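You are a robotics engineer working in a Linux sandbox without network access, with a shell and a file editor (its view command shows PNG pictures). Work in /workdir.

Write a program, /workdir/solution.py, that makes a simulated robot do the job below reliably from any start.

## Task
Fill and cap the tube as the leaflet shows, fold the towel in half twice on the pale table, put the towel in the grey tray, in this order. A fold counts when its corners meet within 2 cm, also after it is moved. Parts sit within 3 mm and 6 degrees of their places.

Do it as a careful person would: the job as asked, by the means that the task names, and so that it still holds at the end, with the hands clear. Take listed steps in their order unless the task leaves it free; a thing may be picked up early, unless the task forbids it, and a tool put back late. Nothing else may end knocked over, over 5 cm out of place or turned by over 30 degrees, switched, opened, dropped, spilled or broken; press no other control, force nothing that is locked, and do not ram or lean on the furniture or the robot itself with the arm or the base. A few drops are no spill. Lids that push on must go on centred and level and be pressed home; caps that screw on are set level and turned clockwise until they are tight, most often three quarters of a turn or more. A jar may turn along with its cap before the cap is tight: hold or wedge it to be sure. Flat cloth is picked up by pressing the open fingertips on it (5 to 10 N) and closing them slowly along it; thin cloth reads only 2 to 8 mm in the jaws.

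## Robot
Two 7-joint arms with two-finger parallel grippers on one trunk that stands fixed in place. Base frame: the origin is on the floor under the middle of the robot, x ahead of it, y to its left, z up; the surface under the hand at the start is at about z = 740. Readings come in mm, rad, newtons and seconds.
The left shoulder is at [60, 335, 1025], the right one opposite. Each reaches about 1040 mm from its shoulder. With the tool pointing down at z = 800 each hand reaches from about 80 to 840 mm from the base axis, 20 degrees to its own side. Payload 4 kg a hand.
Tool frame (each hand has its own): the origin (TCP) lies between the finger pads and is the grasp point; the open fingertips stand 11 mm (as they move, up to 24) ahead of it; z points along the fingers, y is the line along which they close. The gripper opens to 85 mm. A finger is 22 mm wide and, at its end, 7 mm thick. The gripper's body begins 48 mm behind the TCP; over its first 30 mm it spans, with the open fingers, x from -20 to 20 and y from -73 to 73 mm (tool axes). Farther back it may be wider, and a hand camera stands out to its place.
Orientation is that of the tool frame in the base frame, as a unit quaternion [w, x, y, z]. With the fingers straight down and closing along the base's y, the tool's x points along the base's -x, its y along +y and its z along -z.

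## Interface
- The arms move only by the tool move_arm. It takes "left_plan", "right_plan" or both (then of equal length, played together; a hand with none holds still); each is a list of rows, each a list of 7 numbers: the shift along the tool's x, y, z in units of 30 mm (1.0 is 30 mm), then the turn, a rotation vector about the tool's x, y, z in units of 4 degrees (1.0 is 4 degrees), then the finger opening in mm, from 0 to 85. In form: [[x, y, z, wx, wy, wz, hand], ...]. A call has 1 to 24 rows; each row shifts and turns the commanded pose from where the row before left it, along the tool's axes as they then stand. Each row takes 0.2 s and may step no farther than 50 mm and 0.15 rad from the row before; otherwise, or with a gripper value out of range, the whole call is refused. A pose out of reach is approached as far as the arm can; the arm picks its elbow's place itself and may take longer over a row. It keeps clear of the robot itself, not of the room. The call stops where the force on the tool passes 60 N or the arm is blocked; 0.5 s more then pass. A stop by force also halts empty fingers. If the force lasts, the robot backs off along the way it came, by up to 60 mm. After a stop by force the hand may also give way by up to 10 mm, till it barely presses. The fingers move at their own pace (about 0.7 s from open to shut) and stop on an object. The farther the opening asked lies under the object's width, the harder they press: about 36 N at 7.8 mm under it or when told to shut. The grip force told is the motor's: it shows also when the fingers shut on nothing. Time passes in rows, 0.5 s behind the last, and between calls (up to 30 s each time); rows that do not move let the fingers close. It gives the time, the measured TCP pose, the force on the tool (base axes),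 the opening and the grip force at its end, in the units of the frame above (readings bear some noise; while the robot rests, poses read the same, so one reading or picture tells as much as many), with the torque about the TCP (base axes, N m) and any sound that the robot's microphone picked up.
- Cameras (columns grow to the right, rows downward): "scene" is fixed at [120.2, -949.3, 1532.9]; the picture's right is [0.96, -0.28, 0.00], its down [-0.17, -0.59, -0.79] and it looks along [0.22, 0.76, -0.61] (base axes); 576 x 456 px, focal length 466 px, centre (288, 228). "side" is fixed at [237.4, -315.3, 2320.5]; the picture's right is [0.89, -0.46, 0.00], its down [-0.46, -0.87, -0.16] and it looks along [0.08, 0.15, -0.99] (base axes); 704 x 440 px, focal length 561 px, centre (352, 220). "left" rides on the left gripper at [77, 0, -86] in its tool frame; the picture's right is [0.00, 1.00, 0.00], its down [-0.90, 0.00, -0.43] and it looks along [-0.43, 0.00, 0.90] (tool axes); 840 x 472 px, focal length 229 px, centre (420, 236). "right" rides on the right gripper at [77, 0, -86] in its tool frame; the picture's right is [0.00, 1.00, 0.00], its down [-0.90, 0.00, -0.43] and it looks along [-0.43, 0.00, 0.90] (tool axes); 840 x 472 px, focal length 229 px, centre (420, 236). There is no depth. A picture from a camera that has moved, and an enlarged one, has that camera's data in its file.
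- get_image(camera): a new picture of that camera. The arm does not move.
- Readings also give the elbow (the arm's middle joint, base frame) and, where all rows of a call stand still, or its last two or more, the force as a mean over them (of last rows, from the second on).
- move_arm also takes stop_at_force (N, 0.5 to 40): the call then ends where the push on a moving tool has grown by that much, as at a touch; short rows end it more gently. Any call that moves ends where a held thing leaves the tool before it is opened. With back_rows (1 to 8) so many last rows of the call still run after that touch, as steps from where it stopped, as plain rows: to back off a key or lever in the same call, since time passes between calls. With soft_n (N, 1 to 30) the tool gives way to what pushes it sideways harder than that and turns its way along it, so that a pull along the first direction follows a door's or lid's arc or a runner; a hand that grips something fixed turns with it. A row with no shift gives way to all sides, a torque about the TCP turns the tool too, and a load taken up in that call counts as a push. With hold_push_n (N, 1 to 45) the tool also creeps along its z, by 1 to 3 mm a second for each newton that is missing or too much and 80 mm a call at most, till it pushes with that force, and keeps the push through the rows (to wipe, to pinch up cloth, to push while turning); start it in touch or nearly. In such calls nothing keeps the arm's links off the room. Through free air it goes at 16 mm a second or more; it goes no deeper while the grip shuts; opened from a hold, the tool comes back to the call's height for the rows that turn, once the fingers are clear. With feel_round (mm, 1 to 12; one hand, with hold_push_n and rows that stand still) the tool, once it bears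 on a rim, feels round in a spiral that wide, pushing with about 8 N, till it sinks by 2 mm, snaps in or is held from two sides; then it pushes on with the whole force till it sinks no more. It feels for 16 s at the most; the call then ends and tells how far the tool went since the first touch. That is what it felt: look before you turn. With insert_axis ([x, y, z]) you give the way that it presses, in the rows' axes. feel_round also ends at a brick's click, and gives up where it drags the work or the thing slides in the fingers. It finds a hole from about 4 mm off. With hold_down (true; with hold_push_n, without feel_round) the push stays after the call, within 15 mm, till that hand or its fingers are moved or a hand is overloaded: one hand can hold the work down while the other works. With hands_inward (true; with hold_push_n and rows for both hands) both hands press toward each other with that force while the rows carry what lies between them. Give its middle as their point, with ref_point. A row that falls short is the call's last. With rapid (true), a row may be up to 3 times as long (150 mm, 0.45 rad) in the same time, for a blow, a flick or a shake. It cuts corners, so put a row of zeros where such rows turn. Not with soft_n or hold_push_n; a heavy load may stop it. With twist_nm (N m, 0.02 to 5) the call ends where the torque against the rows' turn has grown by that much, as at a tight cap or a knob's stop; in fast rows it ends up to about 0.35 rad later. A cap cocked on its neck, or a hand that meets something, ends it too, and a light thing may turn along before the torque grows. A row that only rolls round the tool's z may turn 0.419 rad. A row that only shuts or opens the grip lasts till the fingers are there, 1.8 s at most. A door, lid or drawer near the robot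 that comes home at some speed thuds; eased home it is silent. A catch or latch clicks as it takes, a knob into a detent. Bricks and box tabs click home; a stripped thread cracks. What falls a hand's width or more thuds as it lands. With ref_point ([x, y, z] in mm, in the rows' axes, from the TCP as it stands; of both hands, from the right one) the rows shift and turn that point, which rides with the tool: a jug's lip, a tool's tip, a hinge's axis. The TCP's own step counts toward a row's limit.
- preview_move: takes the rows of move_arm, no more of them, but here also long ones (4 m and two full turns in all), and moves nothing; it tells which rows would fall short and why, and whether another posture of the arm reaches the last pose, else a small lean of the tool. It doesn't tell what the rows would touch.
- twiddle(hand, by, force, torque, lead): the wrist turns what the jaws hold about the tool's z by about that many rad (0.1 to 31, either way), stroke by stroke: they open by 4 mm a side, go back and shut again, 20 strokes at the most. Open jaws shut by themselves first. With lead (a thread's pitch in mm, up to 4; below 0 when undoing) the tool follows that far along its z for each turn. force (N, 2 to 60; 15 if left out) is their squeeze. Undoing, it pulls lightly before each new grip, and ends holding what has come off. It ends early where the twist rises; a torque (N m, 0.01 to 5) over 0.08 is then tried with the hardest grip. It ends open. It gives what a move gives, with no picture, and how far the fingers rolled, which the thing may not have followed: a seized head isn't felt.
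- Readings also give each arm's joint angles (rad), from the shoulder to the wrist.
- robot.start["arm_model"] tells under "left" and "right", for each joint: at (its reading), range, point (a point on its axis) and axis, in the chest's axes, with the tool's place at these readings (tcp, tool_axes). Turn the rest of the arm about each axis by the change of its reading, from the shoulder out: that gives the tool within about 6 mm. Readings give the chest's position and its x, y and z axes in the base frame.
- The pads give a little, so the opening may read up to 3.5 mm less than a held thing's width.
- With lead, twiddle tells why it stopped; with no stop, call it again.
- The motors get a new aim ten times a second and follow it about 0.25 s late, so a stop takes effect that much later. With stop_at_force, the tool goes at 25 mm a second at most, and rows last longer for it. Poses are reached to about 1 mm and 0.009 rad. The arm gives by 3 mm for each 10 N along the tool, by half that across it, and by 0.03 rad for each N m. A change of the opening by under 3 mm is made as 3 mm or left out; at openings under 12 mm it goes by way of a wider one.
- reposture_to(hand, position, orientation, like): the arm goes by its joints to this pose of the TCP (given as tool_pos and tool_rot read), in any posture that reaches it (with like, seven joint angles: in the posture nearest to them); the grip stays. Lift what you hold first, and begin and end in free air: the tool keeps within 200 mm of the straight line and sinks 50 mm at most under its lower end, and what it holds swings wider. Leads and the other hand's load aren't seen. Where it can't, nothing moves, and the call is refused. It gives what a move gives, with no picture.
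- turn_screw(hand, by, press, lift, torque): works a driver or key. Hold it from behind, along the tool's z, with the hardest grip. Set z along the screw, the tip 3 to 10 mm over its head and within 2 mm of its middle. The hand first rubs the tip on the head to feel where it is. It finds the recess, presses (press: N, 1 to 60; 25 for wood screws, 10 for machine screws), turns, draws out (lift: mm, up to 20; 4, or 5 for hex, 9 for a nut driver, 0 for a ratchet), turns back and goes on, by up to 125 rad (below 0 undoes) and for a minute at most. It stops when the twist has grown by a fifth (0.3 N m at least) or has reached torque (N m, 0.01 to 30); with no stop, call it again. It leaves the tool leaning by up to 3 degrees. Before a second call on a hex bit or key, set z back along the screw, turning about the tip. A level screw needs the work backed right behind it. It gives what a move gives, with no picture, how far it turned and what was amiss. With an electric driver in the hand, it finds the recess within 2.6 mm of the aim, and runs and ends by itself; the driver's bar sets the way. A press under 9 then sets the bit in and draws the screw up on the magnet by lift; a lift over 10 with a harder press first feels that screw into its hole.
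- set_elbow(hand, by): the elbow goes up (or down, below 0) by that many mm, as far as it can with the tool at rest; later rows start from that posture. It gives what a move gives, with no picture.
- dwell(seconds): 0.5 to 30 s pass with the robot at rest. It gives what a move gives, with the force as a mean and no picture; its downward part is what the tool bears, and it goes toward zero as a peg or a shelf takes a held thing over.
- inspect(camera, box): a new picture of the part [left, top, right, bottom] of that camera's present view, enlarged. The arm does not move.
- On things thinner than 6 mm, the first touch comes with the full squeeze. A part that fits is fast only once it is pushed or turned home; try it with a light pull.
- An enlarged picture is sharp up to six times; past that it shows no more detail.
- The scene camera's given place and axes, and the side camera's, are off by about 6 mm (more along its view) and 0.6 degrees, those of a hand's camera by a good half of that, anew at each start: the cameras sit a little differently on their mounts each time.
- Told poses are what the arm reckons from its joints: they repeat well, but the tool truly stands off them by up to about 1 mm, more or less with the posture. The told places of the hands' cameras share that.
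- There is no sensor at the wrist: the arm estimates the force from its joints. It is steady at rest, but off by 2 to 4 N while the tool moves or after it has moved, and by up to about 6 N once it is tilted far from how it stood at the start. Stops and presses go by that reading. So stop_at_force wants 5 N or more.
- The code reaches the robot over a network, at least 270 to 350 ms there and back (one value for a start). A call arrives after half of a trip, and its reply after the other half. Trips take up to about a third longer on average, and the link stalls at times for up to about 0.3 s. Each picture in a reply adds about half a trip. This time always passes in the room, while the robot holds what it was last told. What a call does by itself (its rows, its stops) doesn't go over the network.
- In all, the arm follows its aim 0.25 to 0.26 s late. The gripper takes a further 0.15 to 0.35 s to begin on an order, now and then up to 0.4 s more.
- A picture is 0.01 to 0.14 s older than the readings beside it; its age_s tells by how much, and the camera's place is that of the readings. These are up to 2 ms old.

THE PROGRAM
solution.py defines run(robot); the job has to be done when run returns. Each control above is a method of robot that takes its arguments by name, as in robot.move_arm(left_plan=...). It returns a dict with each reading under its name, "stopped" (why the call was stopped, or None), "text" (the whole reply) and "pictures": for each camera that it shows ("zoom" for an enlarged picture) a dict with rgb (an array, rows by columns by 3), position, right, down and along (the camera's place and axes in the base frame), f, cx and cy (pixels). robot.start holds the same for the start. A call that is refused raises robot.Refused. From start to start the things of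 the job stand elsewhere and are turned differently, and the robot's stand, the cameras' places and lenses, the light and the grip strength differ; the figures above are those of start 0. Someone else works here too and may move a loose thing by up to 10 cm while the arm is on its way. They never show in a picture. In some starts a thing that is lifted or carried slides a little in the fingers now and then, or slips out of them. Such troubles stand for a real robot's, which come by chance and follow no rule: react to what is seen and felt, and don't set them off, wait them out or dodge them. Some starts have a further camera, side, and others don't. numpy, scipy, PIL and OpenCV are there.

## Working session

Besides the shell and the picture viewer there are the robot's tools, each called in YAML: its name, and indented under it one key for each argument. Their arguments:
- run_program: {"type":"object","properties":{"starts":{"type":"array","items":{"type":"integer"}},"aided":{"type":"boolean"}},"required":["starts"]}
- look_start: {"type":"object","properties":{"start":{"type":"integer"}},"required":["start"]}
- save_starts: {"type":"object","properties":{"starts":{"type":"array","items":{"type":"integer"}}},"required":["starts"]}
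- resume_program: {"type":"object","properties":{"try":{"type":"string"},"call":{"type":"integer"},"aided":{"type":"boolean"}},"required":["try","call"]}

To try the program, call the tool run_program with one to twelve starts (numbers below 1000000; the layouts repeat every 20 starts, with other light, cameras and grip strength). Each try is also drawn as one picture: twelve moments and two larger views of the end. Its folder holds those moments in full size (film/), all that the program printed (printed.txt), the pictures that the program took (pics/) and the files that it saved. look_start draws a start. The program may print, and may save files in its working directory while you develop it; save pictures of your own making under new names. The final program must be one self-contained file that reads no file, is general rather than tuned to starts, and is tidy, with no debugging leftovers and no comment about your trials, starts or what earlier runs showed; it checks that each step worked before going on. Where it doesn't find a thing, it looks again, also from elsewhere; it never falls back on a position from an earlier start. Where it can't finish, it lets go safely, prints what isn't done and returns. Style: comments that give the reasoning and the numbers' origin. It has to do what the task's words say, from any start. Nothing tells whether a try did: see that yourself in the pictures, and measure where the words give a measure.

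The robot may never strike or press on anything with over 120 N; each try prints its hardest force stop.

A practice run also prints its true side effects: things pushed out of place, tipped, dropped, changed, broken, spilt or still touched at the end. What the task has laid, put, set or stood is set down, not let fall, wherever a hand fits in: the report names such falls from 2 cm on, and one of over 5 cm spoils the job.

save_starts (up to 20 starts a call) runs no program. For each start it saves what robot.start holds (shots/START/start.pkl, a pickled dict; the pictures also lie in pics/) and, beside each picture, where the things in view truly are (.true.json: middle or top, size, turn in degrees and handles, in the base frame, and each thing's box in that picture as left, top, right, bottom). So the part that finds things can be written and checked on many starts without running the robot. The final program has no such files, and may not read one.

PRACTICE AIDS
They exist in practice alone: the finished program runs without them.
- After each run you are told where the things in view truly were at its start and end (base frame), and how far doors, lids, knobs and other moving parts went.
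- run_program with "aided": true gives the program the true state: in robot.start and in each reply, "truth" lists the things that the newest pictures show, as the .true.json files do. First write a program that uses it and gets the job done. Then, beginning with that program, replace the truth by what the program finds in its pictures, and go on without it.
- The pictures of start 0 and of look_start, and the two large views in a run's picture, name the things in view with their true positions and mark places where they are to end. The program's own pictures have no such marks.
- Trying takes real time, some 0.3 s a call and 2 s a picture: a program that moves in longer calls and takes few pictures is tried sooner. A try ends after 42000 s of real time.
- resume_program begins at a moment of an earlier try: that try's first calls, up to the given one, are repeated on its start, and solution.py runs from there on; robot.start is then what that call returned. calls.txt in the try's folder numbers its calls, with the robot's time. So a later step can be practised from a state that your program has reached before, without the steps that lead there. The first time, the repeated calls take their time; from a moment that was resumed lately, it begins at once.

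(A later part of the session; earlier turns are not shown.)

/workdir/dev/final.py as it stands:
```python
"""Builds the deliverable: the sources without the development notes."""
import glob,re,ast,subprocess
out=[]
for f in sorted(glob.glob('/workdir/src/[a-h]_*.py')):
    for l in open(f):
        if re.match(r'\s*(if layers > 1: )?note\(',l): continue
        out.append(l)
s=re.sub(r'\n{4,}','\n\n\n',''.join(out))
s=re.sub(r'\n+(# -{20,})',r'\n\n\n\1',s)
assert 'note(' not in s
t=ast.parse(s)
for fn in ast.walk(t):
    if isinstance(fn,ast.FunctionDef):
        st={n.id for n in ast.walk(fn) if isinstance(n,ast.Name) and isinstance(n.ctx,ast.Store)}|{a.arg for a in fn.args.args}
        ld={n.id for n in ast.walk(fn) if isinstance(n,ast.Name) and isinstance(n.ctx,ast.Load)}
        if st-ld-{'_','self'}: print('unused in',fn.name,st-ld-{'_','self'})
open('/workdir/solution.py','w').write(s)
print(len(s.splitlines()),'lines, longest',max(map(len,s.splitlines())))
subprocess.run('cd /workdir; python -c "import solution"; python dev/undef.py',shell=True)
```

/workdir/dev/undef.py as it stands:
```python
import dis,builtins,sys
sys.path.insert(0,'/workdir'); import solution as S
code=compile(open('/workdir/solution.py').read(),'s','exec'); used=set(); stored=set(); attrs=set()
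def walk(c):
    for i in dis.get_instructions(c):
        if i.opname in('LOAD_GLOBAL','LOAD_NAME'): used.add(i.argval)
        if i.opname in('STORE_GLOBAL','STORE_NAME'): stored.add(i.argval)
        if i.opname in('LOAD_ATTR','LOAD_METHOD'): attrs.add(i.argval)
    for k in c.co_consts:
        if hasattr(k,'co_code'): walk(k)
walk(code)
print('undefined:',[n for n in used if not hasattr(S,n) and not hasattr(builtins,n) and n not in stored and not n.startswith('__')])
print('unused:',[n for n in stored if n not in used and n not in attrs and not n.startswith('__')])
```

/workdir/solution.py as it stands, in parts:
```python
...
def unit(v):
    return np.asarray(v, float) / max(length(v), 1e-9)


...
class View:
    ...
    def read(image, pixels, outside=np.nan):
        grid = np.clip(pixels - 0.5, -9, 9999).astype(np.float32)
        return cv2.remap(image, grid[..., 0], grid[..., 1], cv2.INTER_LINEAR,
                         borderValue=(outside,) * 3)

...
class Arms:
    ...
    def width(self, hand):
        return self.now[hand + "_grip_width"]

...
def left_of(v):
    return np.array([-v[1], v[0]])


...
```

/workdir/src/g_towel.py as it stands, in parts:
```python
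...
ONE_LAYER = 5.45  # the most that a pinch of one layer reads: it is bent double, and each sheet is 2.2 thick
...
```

View /tmp/m1.png

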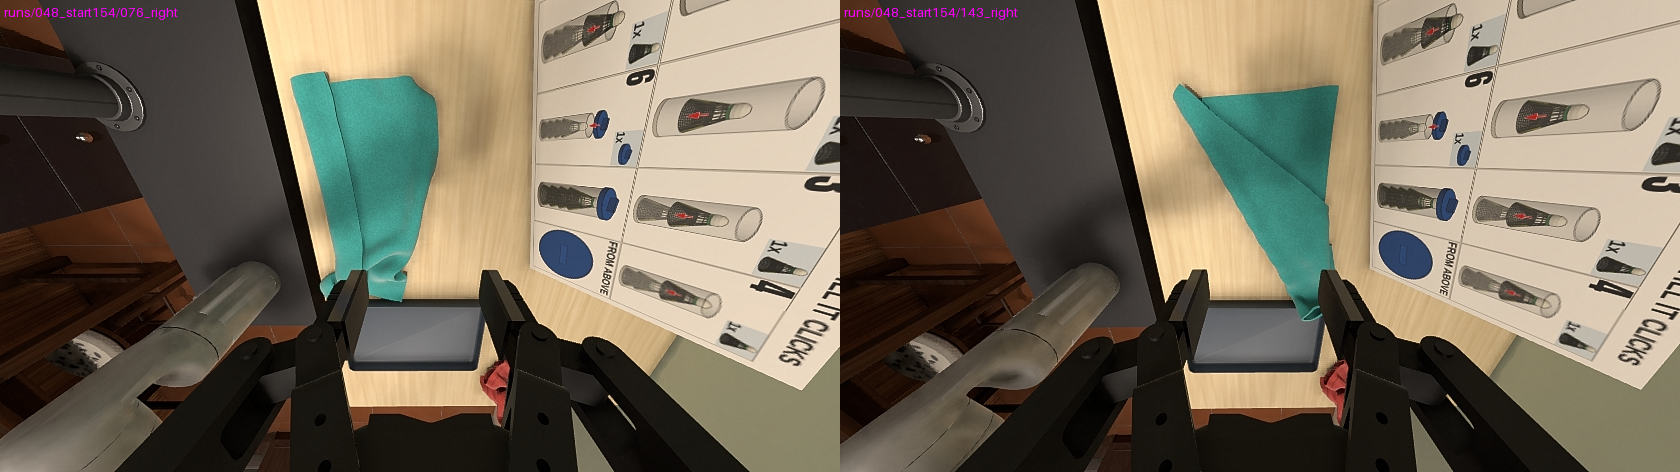

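```bash
cd /workdir && ls src && grep -n "def second_fold" -A 110 src/*.py | head -170
```

```text
a_geom.py
b_view.py
c_parts.py
d_arms.py
e_tube.py
f_cloth.py
g_towel.py
h_run.py
zdev.py
src/g_towel.py:536:    def second_fold(self):
src/g_towel.py-537-        """Takes both ends of the right edge over to the left one."""
src/g_towel.py-538-        # The finger drags the top layer over the lower one. So the bite is only as deep as it takes
src/g_towel.py-539-        # to get both, or that layer would be the taut one in the bend and stand out afterwards.
src/g_towel.py-540-        bite = 43
src/g_towel.py-541-        opening, inset = bite + 10, INSET + 3
src/g_towel.py-542-        free, half = SHORT - bite + 3, SHORT / 2 - 12  # the bend takes up 24 mm
src/g_towel.py-543-
src/g_towel.py-544-        def poses(edge, back, height, lean=0):
src/g_towel.py-545-            ahead, span = unit(edge[1] - edge[0]), length(held[1] - held[0]) - 2 * inset - 3
src/g_towel.py-546-            return [tips_at(edge[0] + along * ahead - back * left_of(ahead), height,
src/g_towel.py-547-                            heading(ahead) + turned, lean * left_of(ahead))
src/g_towel.py-548-                    for along, turned in ((inset, 0), (inset + span, -180))]
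src/g_towel.py-549-
src/g_towel.py-550-        def grips(edge):  # the lean puts one finger on the table and the other on two layers
src/g_towel.py-551-            return dict(zip(HANDS, poses(edge, opening / 2 - bite, 0, 6)))
src/g_towel.py-552-
src/g_towel.py-553-        for _ in range(3):
src/g_towel.py-554-            corners = self.folded(self.overlook(CLOTH + 2, 30), HALVED)
src/g_towel.py-555-            held, lying = corners[[2, 3]], corners[[1, 0]]  # near, far
src/g_towel.py-556-            with suppress(Amiss):  # a move that falls short has done the fold no harm yet
src/g_towel.py-557-                self.reach_over(grips(held), opening)
src/g_towel.py-558-                held = self.edge_seen(held, 1)
src/g_towel.py-559-                if held is not None and self.pinch(grips(held), opening, 2, 8, least=3.6):  # a sheet reads 2.2
src/g_towel.py-560-                    break
src/g_towel.py-561-            self.put_back(HANDS)
src/g_towel.py-562-        else:
src/g_towel.py-563-            raise Amiss("both layers of the edge could not be taken")
src/g_towel.py-564-        self.both([poses(held, -48, 45), poses(held, half - free + 5, free - half + 3)], 15)
src/g_towel.py-565-        # When they are let go, the outer layer springs 38 mm ahead and the inner one 48. The way
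src/g_towel.py-566-        # ends with a slight pull, which draws the outer layer tight round the inner one. At the
src/g_towel.py-567-        # near end the corner to meet lies hidden, inside the outline by the first fold's shift.
src/g_towel.py-568-        for way in (((half + 8, free - half), (101, 70)), ((72, 42), (42, 32))):
src/g_towel.py-569-            seen = self.edge_seen(lying, -1)
src/g_towel.py-570-            lying = lying if seen is None else seen
src/g_towel.py-571-            aim = lying - np.outer((10, 0), left_of(unit(lying[1] - lying[0])))
src/g_towel.py-572-            self.both([poses(aim, *point) for point in way], 15)
src/g_towel.py-573-        note('@down')
src/g_towel.py-574-        self.let_go(HANDS, 70)
src/g_towel.py-575-        note('@FOLD2')
src/g_towel.py-576-
src/g_towel.py-577-    def check_packet(self, outline, lowest):
src/g_towel.py-578-        """The corners of the towel when it lies folded twice; otherwise a fold has failed."""
src/g_towel.py-579-        corners = self.folded(outline, PACKET)
src/g_towel.py-580-        along = unit(corners[0] - corners[1])
src/g_towel.py-581-        self.check_corners(corners[1], (along, -left_of(along)), lowest, 21, -45, MEET - 1)  # the top layer hides a little
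src/g_towel.py-582-        return corners
src/g_towel.py-583-
src/g_towel.py-584-    def take_packet(self, aside):
src/g_towel.py-585-        """Takes all four layers by the end with the corners, which keeps those together, and lifts
src/g_towel.py-586-        the packet till it hangs. Returns how far it hangs down."""
src/g_towel.py-587-        opening, bite = 84, 66
src/g_towel.py-588-        for _ in range(3):
src/g_towel.py-589-            corners = self.check_packet(self.overlook(CLOTH + 3 * LAYER, 180), CLOTH)
src/g_towel.py-590-            end, other = corners[[1, 2]].mean(axis=0), corners[[0, 3]].mean(axis=0)
src/g_towel.py-591-            inward, free = unit(other - end), length(other - end) - bite + 10
src/g_towel.py-592-            # The lean keeps the outer finger on the table, where it gets under the lowest layer.
src/g_towel.py-593-            spot = end + (bite - opening / 2) * inward + aside * left_of(inward)
src/g_towel.py-594-            grip = tips_at(spot, 0, heading(inward) - 90, 13 * inward)
src/g_towel.py-595-            self.reach_over({"right": grip}, opening)
src/g_towel.py-596-            seen = Outline(self.arms.look("right"), CLOTH + 2 * LAYER, end).corner_at(corners[1], inward, -left_of(inward))
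src/g_towel.py-597-            note('@seen', seen)
src/g_towel.py-598-            if seen is not None and length(seen - corners[1]) < 15 and self.pinch({"right": grip}, opening, 4, 10, least=9):
src/g_towel.py-599-                self.go({"right": [tips_at(end + 110 * inward, 100, grip.yaw),
src/g_towel.py-600-                                   tips_at(end + 150 * inward, free + 60, grip.yaw)]}, 22)
src/g_towel.py-601-                return free
src/g_towel.py-602-            self.put_back(["right"], 75)
src/g_towel.py-603-        raise Amiss("not all layers of the folded towel could be taken")
src/g_towel.py-604-
src/g_towel.py-605-    def put_in_tray(self):
src/g_towel.py-606-        """Lays the packet along the tray, toward the robot."""
src/g_towel.py-607-        grip_aside, floor = 15, 4
src/g_towel.py-608-        free = self.take_packet(grip_aside)
src/g_towel.py-609-        print(f"Folded twice, the corners {self.gap:.0f} mm apart.")
src/g_towel.py-610-
src/g_towel.py-611-        def pose(along, height, lean=0, aside=grip_aside):  # along the tray from where the lower end is to lie
src/g_towel.py-612-            ahead = self.tray.axes[0]
src/g_towel.py-613-            return tips_at(self.tray.centre + (PACKET[0] / 2 - 5 - along) * ahead + aside * left_of(ahead), floor + height,
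src/g_towel.py-614-                           heading(ahead) - 90, lean * ahead)
src/g_towel.py-615-
src/g_towel.py-616-        self.go({"right": pose(110, free + 90)}, 22)
src/g_towel.py-617-        note('@hanging')
src/g_towel.py-618-        self.tray = find_tray(self.arms.look("right")) or self.tray
src/g_towel.py-619-        note('tray', self.tray.centre, self.tray.half, heading(self.tray.axes[0]))
src/g_towel.py-620-        self.go({"right": [pose(20, free + 60), pose(-35, free + 32)]}, 25)
src/g_towel.py-621-        self.rest()
src/g_towel.py-622-        self.go({"right": [pose(-30, free), pose(25, free - 20), pose(free - 30, 55), pose(free, 16, 6)]}, 15)
src/g_towel.py-623-        note('@down')
src/g_towel.py-624-        self.arms.fingers(["right"], [25, 35, 45, 55])  # slowly, or the top layer would flip back
src/g_towel.py-625-        self.let_go(["right"], 75)
src/g_towel.py-626-        note('@MOVED laid')
src/g_towel.py-627-        # The pinch may leave a ridge in the top layer. The fingertips brush it out toward the hem.
src/g_towel.py-628-        self.arms.opening["right"] = 20
src/g_towel.py-629-        stroke = (115, 70), (115, 26), (212, 26), (212, 100)
src/g_towel.py-630-        self.go({"right": [pose(along, height, aside=35) for along, height in stroke]}, 16)
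src/g_towel.py-631-        self.arms.opening["right"] = 85
src/g_towel.py-632-        note('@TRAY')
src/g_towel.py-633-        view = self.hover("right", self.tray.centre, 1000, -90)
src/g_towel.py-634-        self.tray = find_tray(view) or self.tray
src/g_towel.py-635-        corners = self.check_packet(Outline(view, CLOTH + floor + 3 * LAYER), CLOTH + floor)
src/g_towel.py-636-        note('inside', self.tray.distance(corners))
src/g_towel.py-637-        if self.tray.distance(corners).max() > -8:  # the rim is 8 mm wide
src/g_towel.py-638-            raise Amiss("the towel does not lie inside the tray")
src/g_towel.py-639-        self.go({"right": self.arms.pose("right").but(by=(40, 0, 140))})
src/g_towel.py-640-
src/g_towel.py-641-    def run(self):
src/g_towel.py-642-        """A fold that has gone wrong can't be put right where it lies, so the towel is spread anew."""
src/g_towel.py-643-        self.survey()
src/g_towel.py-644-        while True:
src/g_towel.py-645-            self.spread()
src/g_towel.py-646-            self.lead = None
```

```bash
cd /workdir && cat /tmp/f2.py; python /tmp/f2.py 2>&1 | tail -60; grep -n "def width" -A 6 src/d_arms.py
```

```text
import glob,re,numpy as np
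rows=[]
for d in sorted(glob.glob('/workdir/runs/04[348]_start*')):
    L=open(d+'/log.txt').read().split('\n')
    for i,l in enumerate(L):
        if '@FOLD2' in l:
            back=L[:i][::-1]
            dn=next(x for x in back if '@down' in x); pi=next(x for x in back if '@pinched left right' in x); f1=next(x for x in back if '@FOLD1' in x)
            li=next(x for x in back if '@lifted left right' in x)
            C=lambda s:np.array([[float(v) for v in c.split(',')] for c in s.split('|')[1].split('MAX')[0].split()])
            H=lambda s:re.findall(r'[lr] (-?\d+),(-?\d+),(-?\d+) w([\d.]+)/(\d+)',s)
            c1,cp,cd,cf=C(f1),C(pi),C(dn),C(l)
            right=np.argsort(c1[:,1])[:2]; left=np.argsort(c1[:,1])[2:]
            i4,i3=right[np.argsort(c1[right,2])]; i1,i2=left[np.argsort(c1[left,2])]
            hp,hl,hd=H(pi),H(li),H(dn)
            rows.append((d[-12:-9]+':'+d[-3:],float(hp[0][3]),float(hl[0][3]),float(hd[0][3]),float(hp[1][3]),c1[i3,1]-c1[i4,1],cp[i3,2]-float(hp[0][2]),cp[i4,2]-float(hp[0][2]),
              cf[i4,1]-float(hd[0][1]),cf[i3,1]-float(hd[0][1]),cf[i1,1]-float(hd[0][1]),cf[i2,1]-cf[i1,1],cf[i4,1]-cf[i1,1],cd[i1,1]-cp[i1,1],float(l.split('MAX')[1])))
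print('run      wpin wlift wdown wfar | r  L3z L4z | L4-T L3-T L1-T | L2-L1 L4-L1 drag MAX')
for r in sorted(rows,key=lambda r:r[3]): print('%s %5.1f %5.1f %5.1f %5.1f | %3d %3d %3d | %3d %3d %3d | %4d %4d %4d %4d'%r)
run      wpin wlift wdown wfar | r  L3z L4z | L4-T L3-T L1-T | L2-L1 L4-L1 drag MAX
048:149   4.8   4.3   4.3   7.6 |  16  15  11 |  20  33  35 |    8  -15   -6   24
048:152   4.9   4.9   4.9  12.9 |  13  28   2 |  29  44  41 |    6  -12   -1   18
048:142   5.7   5.7   5.2  13.7 |  15  25   0 |  26  42  46 |    5  -20    0   26
043:102   6.4   5.6   5.6  13.6 |  16  29   8 |  35  54  36 |   10   -1   -5   19
043:114   5.9   5.9   5.9  12.4 |  15  31   0 |  40  57  46 |    7   -6    9   17
044:127   5.9   5.9   5.9  12.7 |  11  35   0 |  38  59  33 |    5    5    3   26
048:155   6.5   6.5   6.0  13.9 |  16  30   3 |  30  46  36 |    8   -6   -2   16
044:137   6.1   6.1   6.1  11.5 |   6  33  -1 |  39  58  36 |    4    3    1   22
043:100   7.6   6.4   6.4  10.4 |  10  32   1 |  33  54  38 |    4   -5   -5   21
043:106   6.8   6.4   6.4   8.4 |  15  33   0 |  39  55  42 |    6   -3    5   18
044:125   8.0   6.8   6.4   9.2 |  12  24  -1 |  33  41  32 |    9    1  -14   10
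044:131   6.9   6.4   6.4  12.7 |   9  31  -1 |  37  53  42 |    3   -5    4   16
044:134   6.4   6.4   6.4  12.8 |  11  31   0 |  41  58  38 |    5    3    6   20
048:151   6.7   6.4   6.4   7.7 |  10  26  -2 |  39  51  46 |    5   -7   -1   12
044:123   6.5   6.5   6.5  12.7 |  10  30   0 |  42  57  32 |    6   10   -1   25
043:109   7.0   6.6   6.6  12.5 |   6  32  -1 |  33  56  42 |    0   -9    3   23
043:115   7.6   6.7   6.7   8.4 |  12  30   3 |  37  50  38 |   10   -1   -1   15
048:145   7.3   6.7   6.7  10.1 |  13  29   0 |  36  51  38 |    8   -2    1   15
043:104   6.8   6.5   6.8  11.5 |  11  32  -1 |  38  56  47 |    4   -9    5   18
043:117   6.8   6.8   6.8   8.5 |  15  31  -5 |  37  55  51 |    3  -14   11   19
043:118   7.2   6.8   6.8  13.6 |  11  32   1 |  37  52  42 |    7   -5    5   15
043:119   7.2   6.8   6.8  11.6 |  14  30   0 |  35  51  39 |    8   -4   -3   16
044:121   6.8   6.8   6.8   6.8 |  11  30  -1 |  38  57  45 |    5   -7    7   19
044:122   7.6   6.8   6.8  13.2 |  13  30   0 |  37  49  39 |    8   -2   -1   13
044:130   6.8   6.8   6.8  13.9 |  11  31   0 |  41  58  37 |    2    4    1   21
044:139   6.8   6.8   6.8  12.0 |  13  29  -1 |  37  50  37 |    5    0    0   14
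048:150   6.8   6.8   6.8  12.4 |  10  28  -1 |  37  48  38 |    6   -1   -3   12
043:108   6.9   6.9   6.9  12.4 |  14  30  -3 |  39  54  46 |    6   -7    9   16
043:116   7.2   7.2   7.2  14.4 |  14  34   1 |  37  55  39 |    7   -2    9   18
043:117   7.2   7.2   7.2   8.5 |   9  35   1 |  36  54  46 |    3  -10    8   18
58:    def width(self, hand):
59-        return self.now[hand + "_grip_width"]
60-
61-    def look(self, camera):
62-        return View(self.robot.get_image(camera=camera)["pictures"][camera], self.mount.get(camera, np.zeros(6)))
63-
64-    def enlarge(self, hand, view, points, margin):
```

```bash
cd /workdir && sed -n 1,535p src/g_towel.py
```

```text
# ---------------------------------------------------------------- folding the towel

LONG, SHORT = 452.0, 276.0  # the towel's sides, measured in pictures of it lying flat
HALVED, PACKET = (225.0, 281.0), (222.0, 139.0)  # its outline's when it is folded once and twice
LAYER = 5.0  # how much higher each layer of cloth lies
LEFT, AHEAD = np.array([0.0, 1.0]), np.array([1.0, 0.0])
INSET = 15.0  # from the side edge to the middle of a finger that pinches a corner
BITE = 35.0  # how much cloth a pinch draws up between the pads
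ONE_LAYER = 5.45  # the most that a pinch of one layer reads: it is bent double, and each sheet is 2.2 thick
THIN = 3.45  # under that, the hem is not bent double between the pads, and may slip out
PARKED = (400, 310, 1070)  # the left hand waits over the board
MEET = 20.0  # corners are to meet within this; their distance is measured to about 1 mm
TIME_LIMIT, ONE_ROUND = 2400, 450  # seconds for the whole job, and for spreading and folding once


class Amiss(Failed):
    """The towel does not lie or hang as the next step needs it."""


def tips_at(xy, height, yaw, lean=(0, 0)):
    """The pose that has the shut fingertips, where the cloth leaves them, so high over the table."""
    pose = Pose(at(xy, TABLE + height), yaw, lean)
    return pose.but(by=-finger_reach(4) * pose.axes[:, 2])


def eased(hand, xy, height, yaw):
    """The same, leaning ahead or back where the arm would be cramped or overstretched."""
    poses = [tips_at(xy, height, yaw, (lean, 0)) for lean in range(-24, 25, 6)]
    return min(poses, key=lambda pose: strain(hand, pose) + length(pose.lean) / 30)


def nearest_yaw(yaw, near):
    return yaw + 180 * round((near - yaw) / 180)


class TowelJob:
    """A heap shows no corners that can be trusted. So the towel is hung from a tip and laid out as
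    a tail, till the other end of a long hem shows. By that hem it is spread, by a short hem it is
    folded once, and by a side again. Each result is measured in a picture before the next step."""

    def __init__(self, arms, board, tube):
        self.arms, self.board, self.tube = arms, board, tube
        self.tray = self.leaflet = None
        # The far left corner of the room for folding. The hand is 146 mm wide, and the tube's cap 82.
        self.far, self.left = None, min(board.corners[:, 1].min() - 15, tube.foot[1] - 125, 130)
        self.limit = None  # how far out the towel may lie, for the leaflet's sake
        self.doubled = False  # whether its layers lie edge on edge, so that a tip holds several corners
        self.lead = None  # where a corner was left lying
        self.gap = None  # between the corners, as last measured

    # -- looking

    def hover(self, hand, spot, z, yaw):
        """Takes a hand over a spot and looks."""
        here = self.arms.pose(hand)
        self.go({hand: [here.but(z=max(here.p[2], min(z, 960))), Pose(at(spot, z), yaw)]})
        self.arms.raise_elbow(hand)
        return self.arms.look(hand)

    def locate_tray(self, yaw):
        for spot in ([self.tray.centre] if self.tray else []) + [(430, -470), (430, -370), (430, -570)]:
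            view = self.hover("right", spot, 1070, yaw)
            tray = find_tray(view)
            if tray and length(tray.centre - spot) > 60:
                view = self.hover("right", tray.centre, 1070, yaw)
                tray = find_tray(view)
            if tray:
                self.tray = tray
                return view
        raise Failed("the tray was not found")

    def survey(self):
        """Finds the tray, and by it how the right camera sits, then the room for folding."""
        self.park_left(90)
        sightings = [(self.locate_tray(yaw), np.c_[self.tray.corners, [TRAY_RIM] * 4]) for yaw in (-20, -200, -110)]
        self.arms.mount["right"] = camera_mount(sightings)
        self.tray = find_tray(sightings[-1][0]) or self.tray
        note('mount', self.arms.mount["right"], self.tray.centre, self.tray.half, heading(self.tray.axes[0]))
        for spot in ((470, -160), (540, -130), (400, -200)):
            view = self.hover("right", spot, 1080, -90)
            self.leaflet = rising_line(view, view.blue, 530, 800, 0.04)
            if self.leaflet:
                break
        else:
            raise Failed("the leaflet behind the towel was not found")
        foot, normal = self.leaflet
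        self.limit = min(585, *((foot @ normal - y * normal[1]) / normal[0] - 50 for y in (self.left, self.left - 280)))
        self.far = min(555, self.limit)  # the left hand has to reach the folded towel's right edge
        note('lane', self.far, self.left, foot, normal)

    def overlook(self, z, next_yaw):
        """The towel's outline from above, with the left hand out of the way."""
        self.park_left(next_yaw)
        for spot in ((self.far - 110, self.left - 170), self.tray.centre, (380, self.left - 30)):
            outline = Outline(self.hover("right", spot, 1060, -90), z)
            if outline.area > 4000:  # a sixth of the folded towel
                middle = outline.points.mean(axis=0)
                if middle[1] < spot[1] - 150:  # there the fingers hide it
                    outline = Outline(self.hover("right", (spot[0], middle[1]), 1060, -90), z)
                return outline
        raise Failed("the towel was not found")

    def clearance(self, pose):
        """Between the hand, its fingers open, and the leaflet, tube, tray's rim and board."""
        points = pose.to_base(HAND_SHAPE)
        z = points[:, 2]
        foot, normal = self.leaflet
        return min(0.85 * ((foot - points[:, :2]) @ normal + 0.6 * (z - TABLE)).min(),  # it leans back by 31 degrees
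                   np.maximum(np.linalg.norm(points[:, :2] - self.tube.foot[:2], axis=1) - Cap.RADIUS, z - 960).min() - 10,
                   np.maximum(abs(self.tray.distance(points) + 4) - 8, z - TRAY_RIM).min(),
                   np.maximum(self.board.distance(points), z - BOARD - 4).min() + 10)

    # -- moving

    def go(self, ways, step=45.0):
        if not self.arms.move(ways, step):
            note('@SHORT', self.arms.now["stopped"])
            raise Amiss(self.arms.now["stopped"] or "a pose was out of reach")

    def both(self, way, step=45.0):
        """Takes the hands through a list of pairs of poses."""
        self.go(dict(zip(HANDS, map(list, zip(*way)))), step)

    def span(self):
        return length(np.subtract(*(self.arms.pose(hand).to_base([0, 0, finger_reach(4)]) for hand in HANDS)))

    def rest(self):
        """Lets what hangs from the hands stop swinging."""
        self.arms.now = self.arms.robot.dwell(seconds=1.5)

    def park_left(self, yaw):
        """The arms part first, then the left hand rises over the tube."""
        left, right = (self.arms.pose(hand) for hand in HANDS)
        aside = right.but(p=(right.p[0], min(right.p[1], self.left - 220)), z=max(right.p[2], 880))
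        if length(left.p - PARKED) > 20:
            out = left.but(p=(left.p[0], max(left.p[1], self.left - 30)), z=max(left.p[2], 880), lean=(0, 0))
            self.go({"left": out, "right": aside})
            self.arms.raise_elbow("left")
            way = [out.but(z=max(left.p[2], 1040)), Pose(PARKED, yaw)]
            if yaw < left.yaw - 35:  # made in rows, a clockwise turn would swing the elbow toward the wall
                self.go({"left": way.pop(0)})
                self.arms.plumb_arm("left", yaw)
            self.go({"left": way})
            self.arms.raise_elbow("left")
        elif right.p[1] > PARKED[1] - 250:  # there the right hand could not rise past the left one
            self.go({"right": aside})

    def reach_over(self, grips, opening):
        """The hands come to stand over their grips. For a grip with both, the right arm reaches
        across in front of the left wrist, with a few cm to spare if its elbow stands plumb. The
        left hand passes over the tube and comes down before that."""
        overs = {hand: grip.but(z=860) for hand, grip in grips.items()}
        if len(overs) == 2 and self.arms.pose("left").p[1] > self.left + 30:
            waiting = np.minimum(overs["right"].p[:2], (self.far, self.left - 200))
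            self.reach_over({"right": overs["right"].but(p=waiting)}, opening)
            if self.arms.elbow_aside("right") > 20:
                self.arms.plumb_arm("right")
        for hand, over in sorted(overs.items()):
            self.arms.opening[hand] = opening
            here = self.arms.pose(hand)
            way = [here.but(z=max(here.p[2], 860))]
            if here.p[1] > self.left + 30:
                way += [over.but(p=(over.p[0], max(over.p[1], self.left - 20)), z=max(here.p[2] - 30, 860)),
                        over.but(p=(over.p[0], max(over.p[1], self.left - 90)))]
            self.go({hand: [*way, over]})

    def pinch(self, grips, opening, layers=1, push=6, least=1.2):
        """Presses the open fingertips on the cloth, closes them slowly along it and lifts a
        little. True if each hand then holds more than `least` mm of cloth."""
        touch = finger_reach(opening) - finger_reach(4) + 3 * layers + 1
        self.arms.opening.update({hand: opening for hand in grips})
        self.go({hand: grip.but(by=(0, 0, touch + 25)) for hand, grip in grips.items()}, 30)
        self.arms.move({hand: grip.but(by=(0, 0, touch)) for hand, grip in grips.items()}, 13, stop_at_force=15)
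        steps = [*np.arange(opening, 11, -12), 0]
        for _ in range(3):  # the call may end before the fingers are shut
            self.arms.fingers(list(grips), steps, hold_push_n=push)
            widest = max(grips, key=self.arms.width)
            if self.arms.width(widest) < 13 or self.arms.now[widest + "_gripper_force"] > 15:
                break
            steps = [step for step in steps if step < self.arms.width(widest) - 3]
        for hand in grips:  # cloth gives way under a first squeeze, which may then stay at 10 N
            for _ in range(3):
                if self.arms.now[hand + "_gripper_force"] > min(22, 0.8 * self.arms.strength) or self.arms.width(hand) < 1.2:
                    break
                self.arms.fingers([hand], [self.arms.width(hand) + 4, 0])
        note('@pinched', *grips)
        self.arms.move({hand: self.arms.pose(hand).but(by=(0, 0, 35)) for hand in grips}, 20)
        if layers > 1: note('@lifted', *grips)
        return all(self.arms.width(hand) > least for hand in grips)

    def let_go(self, hands, opening=40):
        self.arms.fingers(hands, [opening])
        self.go({hand: self.arms.pose(hand).but(by=(0, 0, 80)) for hand in hands}, 25)

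    def put_back(self, hands, opening=60):
        """Lowers what these hands still hold to the table, lets go and rises."""
        holding = [hand for hand in hands if self.arms.opening[hand] == 0 and self.arms.width(hand) > 1.2]
        if holding:
            self.arms.move({hand: self.arms.pose(hand).but(z=TABLE + 50) for hand in holding}, 25, stop_at_force=15)
        self.arms.fingers(hands, [opening])
        self.arms.move({hand: self.arms.pose(hand).but(z=max(self.arms.pose(hand).p[2], 880)) for hand in hands})

    # -- taking hold

    def tip_grip(self, tip, near_yaw):
        """The right hand's fingers come down on either side of a tip and gather it between them.
        On a doubled towel they both stand on the top layer instead, and close along a hem: across
        the weave the cloth would shear and not rise."""
        if self.doubled:
            spots = [(tip.p + 45 * along + 25 * side * left_of(along), heading(along) + 90, 0)
                     for along, side in zip(tip.edges, (1, -1))]
        else:
            spots = [(tip.p + depth * tip.inward, heading(tip.inward) + askew, (abs(askew) + depth) / 10)
                     for depth in (25, 35, 45) for askew in (0, -15, 15, -30, 30)]
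        grips = [(tips_at(spot, 0, yaw), cost + abs(yaw - near_yaw) / 90)
                 for spot, way, cost in spots for yaw in way + 180 * np.arange(-3, 3) if -290 <= yaw <= -5]
        able = [(pose, cost + strain("right", pose) + max(0, 25 - self.clearance(pose)) / 5) for pose, cost in grips
                if self.clearance(pose) > 6 and strain("right", pose) < 3]
        return min(able, key=lambda pair: pair[1], default=[None])[0]

    def take_tip(self, outline):
        """The right hand takes the tip that is most likely to be a corner. Returns the wrist's
        yaw against the way in which the cloth leaves the tip."""
        if self.lead is None:  # a corner juts out farthest from a heap
            tips = sorted(outline.tips, key=lambda tip: -length(tip.p - outline.points.mean(axis=0)))
        else:
            tips = sorted(outline.tips, key=lambda tip: length(tip.p - self.lead) - 60 * tip.clean)
        self.lead = None
        for tip in [tip for tip in tips if self.tip_grip(tip, -70)][:3]:
            grip = self.tip_grip(tip, -70)
            opening, push = (34 if self.doubled else 70), 6
            for left_over in (3, 2, 1, 0):
                self.reach_over({"right": grip}, opening)
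                expected, tip = tip, Outline(self.arms.look("right"), CLOTH + 4, tip.p).tip_near(tip.p, 40)
                grip = tip and self.tip_grip(tip, grip.yaw)
                note('tip', tip, opening)
                if not grip:
                    break
                if length(tip.p - expected.p) > 20:
                    continue
                # The wider the fingers start and the harder they push, the more layers they draw up.
                if not self.pinch({"right": grip}, opening, push=push):
                    opening, push = min(opening + 11, 70), min(push + 2, 10)
                elif self.doubled and left_over and self.arms.width("right") > ONE_LAYER + 0.2:
                    self.put_back(["right"], opening)
                    opening, push = max(opening - 6, 22), max(push - 1, 4)
                else:
                    return grip.yaw - heading(tip.inward)
        # With no tip free, any place will do to get the towel out into the open.
        grip = tips_at(outline.points.mean(axis=0), 0, -90)
        if self.clearance(grip) > 6:
            self.reach_over({"right": grip}, 70)
            if self.pinch({"right": grip}, 70):
                return 0
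        raise Amiss("the towel could not be taken up")

    @staticmethod
    def hem_grip(hand, tip, edge, near_yaw, bite=BITE):
        """Next to a corner, one finger stands 10 mm outside the given edge, the other on the
        cloth. Far from its shoulder the hand leans along the edge."""
        along = tip.edges[edge]
        point = tip.p + INSET * along + (bite - 22.5) * left_of(along) * (-1 if edge else 1)
        grips = [tips_at(point, 0, nearest_yaw(heading(along), near_yaw), lean * along) for lean in (0, 6, 12, 18)]
        return min(grips, key=lambda grip: strain(hand, grip) + length(grip.lean) / 12)

    def take_corners(self, corners):
        """corners gives each hand a tip, the edge to pinch it by and about the wrist's yaw. True
< truncated lines 270-273 >
...)
            for hand, (tip, edge, yaw) in corners.items():
                seen = Outline(self.arms.look(hand), CLOTH, tip.p).tip_near(tip.p, 40)
                note('@corner', hand, seen)
                if seen is None or abs(seen.angle - 90) > 30:
                    return False
                corners[hand] = seen, edge, yaw
            grips = {hand: self.hem_grip(hand, *corner, bite) for hand, corner in corners.items()}
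            if min(map(self.clearance, grips.values())) < 3:
                return False
            self.pinch(grips, 45)
            corners = {hand: corner for hand, corner in corners.items() if not least < self.arms.width(hand) < thick}
            if not corners:
                return True
            self.put_back(list(corners), 45)
        return False

    # -- spreading

    def mind_time(self):
        if self.arms.now["time_s"] > TIME_LIMIT:
            raise Failed("the time ran out")

    def lay_tail(self, yaw):
        """Hangs the towel from the right hand and lays its lower half out as a tail to the left.
        Returns the outline."""
        x, y = self.far - 150, self.left - 50
        self.park_left(150)
        here = self.arms.pose("right")
        self.go({"right": [here.but(z=max(here.p[2], 950)), Pose([x, y - 60, 1290], yaw, (20, 15)),
                           Pose([x, y, 1310], yaw, (20, 20))]}, 35)
        self.rest()
        self.go({"right": [Pose([x, y - 90, 1260], yaw, (15, 12)), Pose([x, y - 380, 1020], yaw)]}, 35)
        return Outline(self.hover("left", (x, y - 70), 1030, 150))

    def hem_end(self, tips, least, likeliest, most):
        """A corner at such a distance from the right hand, with an edge that leads there, is likely
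        to be the other end of the long hem. Returns it as take_corners needs it, or None."""
        right = self.arms.pose("right").p[:2]
        ends = [(length(right - tip.p), angle_between(tip.edges[edge], right - tip.p), tip, edge)
                for tip in tips for edge in (0, 1) if tip.clean and tip.p[1] > right[1] + 70]
        note('@tail' if most < 300 else '@flap', self.arms.pose("right").yaw, *[f for e in ends if e[1] < 60 for f in (e[2], 'd%d a%d e%d' % (e[0], e[1], e[3]))])
        ends.sort(key=lambda end: abs(end[0] - likeliest) + 2 * abs(end[2].angle - 90) + end[1] / 9)
        for distance, askew, tip, edge in ends:
            grip = self.hem_grip("left", tip, edge, 90)
            if least < distance < most and askew < 28 and strain("left", grip) < 2 and self.clearance(grip) > 6:
                return tip, edge, 90
        return None

    def stretch(self, side, tail_yaw):
        """Lifts the cloth between the hands and draws it out. Returns their distance."""
        left, right = (self.arms.pose(hand) for hand in HANDS)
        x, y = self.far - 150, self.left - 40
        # First the rest of the towel is lifted off the hem, and its wing turned toward the left.
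        yaw = np.clip(tail_yaw - 90 * side, -290, -10)
        aside = np.clip(x + 50 * side, left.p[0] - 130, left.p[0] + 100), left.p[1] - 210
        self.both([(left.but(by=(-15, 25, 70)), eased("right", aside, 360, (right.yaw + yaw) / 2)),
                   (eased("left", (x, y), 340, 90), eased("right", (x, y - 330), 340, yaw))], 35)
        note('@lifted', *HANDS)
        self.arms.move({"right": eased("right", (x, y - 490), 340, yaw)}, 10, stop_at_force=6)
        note('@taut', self.span(), self.arms.now['right_force'])
        return self.span()

    def lay_sheet(self, side, span):
        """Lays out what hangs between the hands, so that it trails on the side of x where it lay
        when the left hand took it; the other way that corner would roll over. Returns where the
        corner under the left hand is to land."""
        free, yaw = SHORT - BITE + 5, self.arms.pose("right").yaw
        landing = np.array([self.limit - SHORT / 2 - 5 + side * SHORT / 2, self.left - 48])

        def poses(along, height):  # the right hand is over the tray
            spot = landing - side * along * AHEAD
            return eased("left", spot, height, 90), eased("right", spot - span * LEFT, max(height, 65), yaw)

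        self.both([poses(80, 340), poses(-25, free + 25)], 30)
        self.rest()
        note('@hanging')
        self.both([poses(0, free), poses(60, free - 18), poses(free - 75, 110)], 25)
        self.both([poses(free - 15, 45), poses(free + 10, 24)], 20)
        return landing

    def open_out(self, corner, any_layers):
        """The left hand takes a corner, and both hands lay the towel out. True if they have then let
        go: it lies flat if they held the long hem, and else a true corner has come out at its side.
        A fold may look like a corner, but reads thicker in the jaws."""
        yaw = self.arms.pose("right").yaw
        for _ in range(2):
            self.mind_time()
            if not self.take_corners({"left": corner}) or self.arms.width("left") > ONE_LAYER and not any_layers:
                break
            side = -1 if corner[1] else 1
            span = self.stretch(side, yaw)
            landing = self.lay_sheet(side, span - 15)
            if span < 470:  # the long hem is taut at 380 to 440
                self.let_go(HANDS, 50)
                self.lead = landing
                note('@SHEET', side, landing)
                return True
            # The hands held the diagonal. Of its two flaps, the one with the long hem has landed on top.
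            self.let_go(["left"], 50)
            tips = Outline(self.hover("left", (self.far - 150, self.left - 150), 1000, 120)).tips
            flaps = [tip for tip in tips if side * (tip.p[0] - self.arms.pose("right").p[0]) > 70]
            corner = self.hem_end(flaps, 310, 380, 450)
            if not corner:
                break
        self.put_back(["left"])
        return False

    @staticmethod
    def short_hem(outline):
        """What take_corners needs for the short hem at the towel's left end, or None. A pleat in it
        does no harm, as the hands will draw it out."""
        ends = [tip for tip in outline.tips if abs(tip.angle - 90) < 30 and tip.inward[1] < 0]
        for far in ends:
            for near in ends:
                along = unit(near.p - far.p)
                in_line = min(along @ far.edges[0], -along @ near.edges[1]) > 0.75
                if in_line and SHORT - 70 < far.p[0] - near.p[0] < SHORT + 15:
                    return {"left": (near, 1, 180), "right": (far, 0, -180)}
        return None

    def lay_out(self, twist):
        """From a tip in the right hand to a sheet on the table. Failing that, the towel is put
        down so that its lowest point, which has to be a corner, can be taken next."""
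        x = self.far - 150
        # The hems land on top of the tail if the cloth leaves the fingers about the way they
        # travel. A turn to either side brings out one neighbouring corner or the other.
        yaws = [yaw for yaw in (np.array([-70, -28, -110, 20, -152, 110]) + twist) % 360 - 360 if -295 < yaw < -15]
        for tries, yaw in enumerate([*yaws, yaws[0]]):
            self.mind_time()
            outline = self.lay_tail(yaw)
            end = outline.points[np.argmax(outline.points[:, 1])]
            self.doubled = end[1] - self.arms.pose("right").p[1] < 160  # from a single corner it would be 250
            note('tailend', end, end[1] - self.arms.pose("right").p[1])
            if self.doubled:
                self.lead = np.array([x, self.left - 400])
                self.park_left(150)
                self.go({"right": [tips_at(self.lead, 440, yaw), tips_at((x, self.left - 110), 200, yaw),
                                   tips_at((x + 50, self.left - 100), 45, yaw)]}, 30)
                return
            corner, tip = self.hem_end(outline.tips, 130, 220, 266), outline.tip_near(end, 30)
            if corner:
                self.go({"right": self.arms.pose("right").but(by=(0, -60, -45))}, 25)  # makes room without a pull
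                if self.open_out(corner, any_layers=tries > 1):
                    return
            elif tries > 1 and tip and tip.clean:
                break
        self.lead = end
        self.park_left(150)
        self.go({"right": [tips_at((x + 30, self.left - 330), 180, yaw), tips_at((x + 90, self.left - 330), 45, yaw)]}, 30)

    def spread(self):
        """From any heap to both hands on the corners of a short hem."""
        hem = None
        while True:
            self.mind_time()
            try:
                outline = self.overlook(CLOTH + 4, 170)
                note('@heap', self.doubled, self.lead, *outline.tips)
                hem = not hem and not self.doubled and self.short_hem(outline)  # one that failed is not tried again
                if not hem:
                    self.lay_out(self.take_tip(outline))
                elif self.take_corners(hem):
                    return
            except (Amiss, ValueError) as trouble:  # the latter from a picture with nothing to measure
                print(f"Spreading the towel anew: {trouble}.")
                note('@amiss', trouble)
            self.put_back(HANDS)

    # -- folding

    def lower_hem(self, middle, across):
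        """The middle and direction of a hem that lies about there, or None unless it lies flat."""
        tips = []
        for hand, side in zip(HANDS, (1, -1)):
            spot = middle + side * SHORT / 2 * across
            tips.append(Outline(self.arms.look(hand), CLOTH, spot).tip_near(spot, 70))
        note('@landed', *tips)
        if not all(tip and tip.clean for tip in tips) or abs(length(tips[0].p - tips[1].p) - SHORT) > 12:
            return None
        return (tips[0].p + tips[1].p) / 2, unit(tips[0].p - tips[1].p)

    def first_fold(self):
        """Lifts the held hem till the towel hangs free, lays half of it out from the lower hem
        on, away from the robot, and brings the held hem back onto that."""
        half, free, span = LONG / 2, LONG - BITE + 5, max(self.span(), 240)  # free is what hangs from the fingertips
        aim = np.array([self.far - half - 5, self.left - 150]), LEFT

        def poses(hem, back, height, lean=0, shift=0):
            middle, across = hem
            return [tips_at(middle - back * left_of(across) + (side * span / 2 + shift) * across, height,
                            heading(across) % 360 + turned, lean * AHEAD) for side, turned in ((1, 0), (-1, -360))]

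        # The hands swing round to stand side by side while the towel comes off the table.
        left, right = (self.arms.pose(hand).p[:2] for hand in HANDS)
        start, way = (left + right) / 2, heading(left - right) % 360
        self.both([poses((start + share * (aim[0] + 80 * AHEAD - start), toward(way + share * (90 - way))),
                         0, 80 + 300 * share) for share in np.linspace(0, 1, 6)], 30)
        for _ in range(2):
            self.both([poses(aim, 80, 380), poses(aim, -30, free + 16, -6)], 25)
            self.rest()
            note('@hanging')
            # A hem that comes straight down tucks itself under. So it glides in, and is dragged a little.
            self.both([poses(aim, 0, free, -6), poses(aim, 60, free - 18, -6), poses(aim, half + 30, half - 28)], 22)
            hem = self.lower_hem(*aim)
            if hem:
                break
        else:
            self.both([poses(aim, 110, 150)], 25)  # away from the leaflet
            raise Amiss("the lower hem did not land flat")
        # Cloth hangs straight down, so it is laid on a slope of 45 degrees. How high that way
        # runs decides where the fold forms; after that a pull only slides the whole towel.
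        # In the second fold the inner layers will stand out by about 20 mm in all (pi times the
        # layers' distance in the bend). A shift of half that now shares it between the two sides.
        shift = 9.5
        self.both([poses(hem, half - 8, half - 31, 0, shift / 4), poses(hem, 93, 73, 0, 0.8 * shift)], 15)
        hem = self.lower_hem(*hem) or hem
        self.both([poses(hem, 57, 35, 0, shift), poses(hem, 35, 17, 0, shift)], 15)
        note('@down')
        # The pinched hem is bent back on itself and may stay so. Half open, the fingers brush it flat.
        self.doubled = True
        self.arms.fingers(HANDS, [30])
        note('@opened')
        self.both([poses(hem, 10, 17, -6, shift), poses(hem, -18, 17, -8, shift)], 10)
        self.let_go(HANDS, 45)
        note('@FOLD1')
        self.check_corners(hem[0] - SHORT / 2 * hem[1], (-left_of(hem[1]), hem[1]), CLOTH, 6, -270, MEET + 1)  # reads high

    def check_corners(self, spot, ways, lowest, stack, yaw, limit):
        """Measures the corners that lie on one another at a spot, the lowest at that height and
        the top one so much above it. Their hems show to a camera a little outside them."""
        inward = np.sum(ways, axis=0)
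        view = self.hover("right", spot - 25 * inward + CAMERA[0] * toward(yaw), 860, yaw)
        close = self.arms.enlarge("right", view, [at(spot, lowest), at(spot + 45 * inward, lowest + stack)], 24)
        corners = stacked_corners(close, spot, ways, lowest + stack, lowest + stack / 4)
        self.gap, self.lead = max(length(a - b) for a in corners for b in corners), spot
        note('@gap', self.gap, *corners)
        if self.gap > limit and self.arms.now["time_s"] < TIME_LIMIT - ONE_ROUND:
            raise Amiss(f"the corners lie {self.gap:.0f} mm apart")

    def folded(self, outline, size):
        """The corners of an outline that is a smooth rectangle of this size; otherwise the fold has failed."""
        rough = outline.corners
        self.lead = rough[1]  # there the hems end, should it have to be undone
        corners = [outline.corner_at(rough[i], unit(rough[i - 1] - rough[i]), unit(rough[i - 3] - rough[i]))
                   for i in range(4)]
        if any(corner is None for corner in corners):
            raise Amiss("the folded towel has no straight edges")
        sides = np.linalg.norm(corners - np.roll(corners, -1, 0), axis=1)
        fill = outline.area / np.prod(2 * Box(outline.points).half)
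        note('corners', *corners, 'sides', sides, 'box', 2 * Box(outline.points).half, 'fill', 100 * fill, 'creases', outline.creases(20))
        if abs(sides - [*size, *size]).max() > 17 or fill < 0.89 or outline.creases(20) > 450:
            raise Amiss("the towel does not lie folded edge on edge")
        return np.array(corners)

    def edge_seen(self, edge, inward):
        """The near and far end of an edge, each from the hand that is over it, or None."""
        ahead = unit(edge[1] - edge[0])
        seen = [Outline(self.arms.look(hand), CLOTH + 3, spot).corner_at(spot, side * ahead, inward * left_of(ahead))
                for hand, spot, side in zip(HANDS, edge, (1, -1))]
        note('@edge', *seen)
        return None if any(corner is None for corner in seen) else np.array(seen)
```

```bash
cd /workdir && python - <<'E'
p='src/g_towel.py'
s=open(p).read()
old="""        # near end the corner to meet lies hidden, inside the outline by the first fold's shift.
"""
new="""        # near end the corner to meet lies hidden, inside the outline by the first fold's shift;
        # but out of a thin pinch the layers spring less far, by about as much.
"""
assert old in s
s=s.replace(old,new)
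old="""            aim = lying - np.outer((10, 0), left_of(unit(lying[1] - lying[0])))
"""
new="""            short = 10 if self.arms.width("left") > ONE_LAYER else 0
            aim = lying - np.outer((short, 0), left_of(unit(lying[1] - lying[0])))
"""
assert old in s
s=s.replace(old,new)
open(p,'w').write(s)
E
python dev/final.py && wc solution.py && python -m pyflakes solution.py; cat /tmp/t.py; python /tmp/t.py; grep -n "note(" solution.py | head; sed -n 641,680p src/g_towel.py; cat src/h_run.py
```

```text
undefined: []
unused: ['clear', 'green']
unused in rings {'arc'}
1989 lines, longest 125
  1989  13003 104436 solution.py
exec(open('/workdir/dev/fake.py').read())
f,j=setup(); f.poly=rect(290,566,-380,15); S.TIME_LIMIT=1e9
j.spread()
f.poly=rect(324,550,-248,28); j.first_fold(); j.second_fold(); f.poly=rect(324,550,-108,28); f.held=13
old=j.hover
def hv(h,spot,z,yaw):
    if z==1000: f.poly=rect(310,532,-550,-412)
    return old(h,spot,z,yaw)
j.hover=hv
try: j.put_in_tray()
except S.Amiss as e: print('AM',e)
if hasattr(S,'extra'): S.extra(j)
f.held=4.4
f.poly=rect(310,532,-550,-412); j.lead=np.array([310,-412.]); print('---- doubled',j.doubled); S.TIME_LIMIT=f.t+30
try: j.spread()
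except S.Failed as e: print(e)
print('---- tail'); j.doubled=False; j.lead=None; f.poly=np.array([[400,-100],[330,-170],[380,-400],[460,-400],[470,-170.]]); S.TIME_LIMIT=f.t+30
try: j.spread()
except S.Failed as e: print(e)
print(f.t)
Folded twice, the corners 7 mm apart.
---- doubled True
the time ran out
---- tail
the time ran out
230.70000000000007
        self.go({"right": self.arms.pose("right").but(by=(40, 0, 140))})

    def run(self):
        """A fold that has gone wrong can't be put right where it lies, so the towel is spread anew."""
        self.survey()
        while True:
            self.spread()
            self.lead = None
            try:
                self.first_fold()
                print(f"Folded once, the corners {self.gap:.0f} mm apart.")
                self.second_fold()
                self.put_in_tray()
                return
            except (Amiss, ValueError) as trouble:
                print(f"Folding the towel anew: {trouble}.")
                note('@AMISS', trouble)
                self.put_back(HANDS)


# ---------------------------------------------------------------- the job

def run(robot):
    arms = Arms(robot)
    tube = TubeJob(arms)
    try:
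        tube.run()
    except (Failed, Dropped, ValueError, robot.Refused) as trouble:
        print(f"Not done: filling and capping the tube ({trouble}). The towel comes after that and was left as it lay.")
        return
    towel = TowelJob(arms, tube.board, tube.tube)
    try:
        towel.run()
    except (Failed, ValueError, robot.Refused) as trouble:
        towel.put_back(HANDS)
        print(f"The tube is filled and capped. Not done: folding the towel and laying it in the tray ({trouble}).")
        return
    print(f"The tube is filled and capped. The towel lies folded in the tray, its corners within {towel.gap:.0f} mm.")
    if towel.gap > MEET:
        print("Not done: the corners do not meet within 20 mm, and there was no time to fold again.")
python3.13: No module named pyflakes
```

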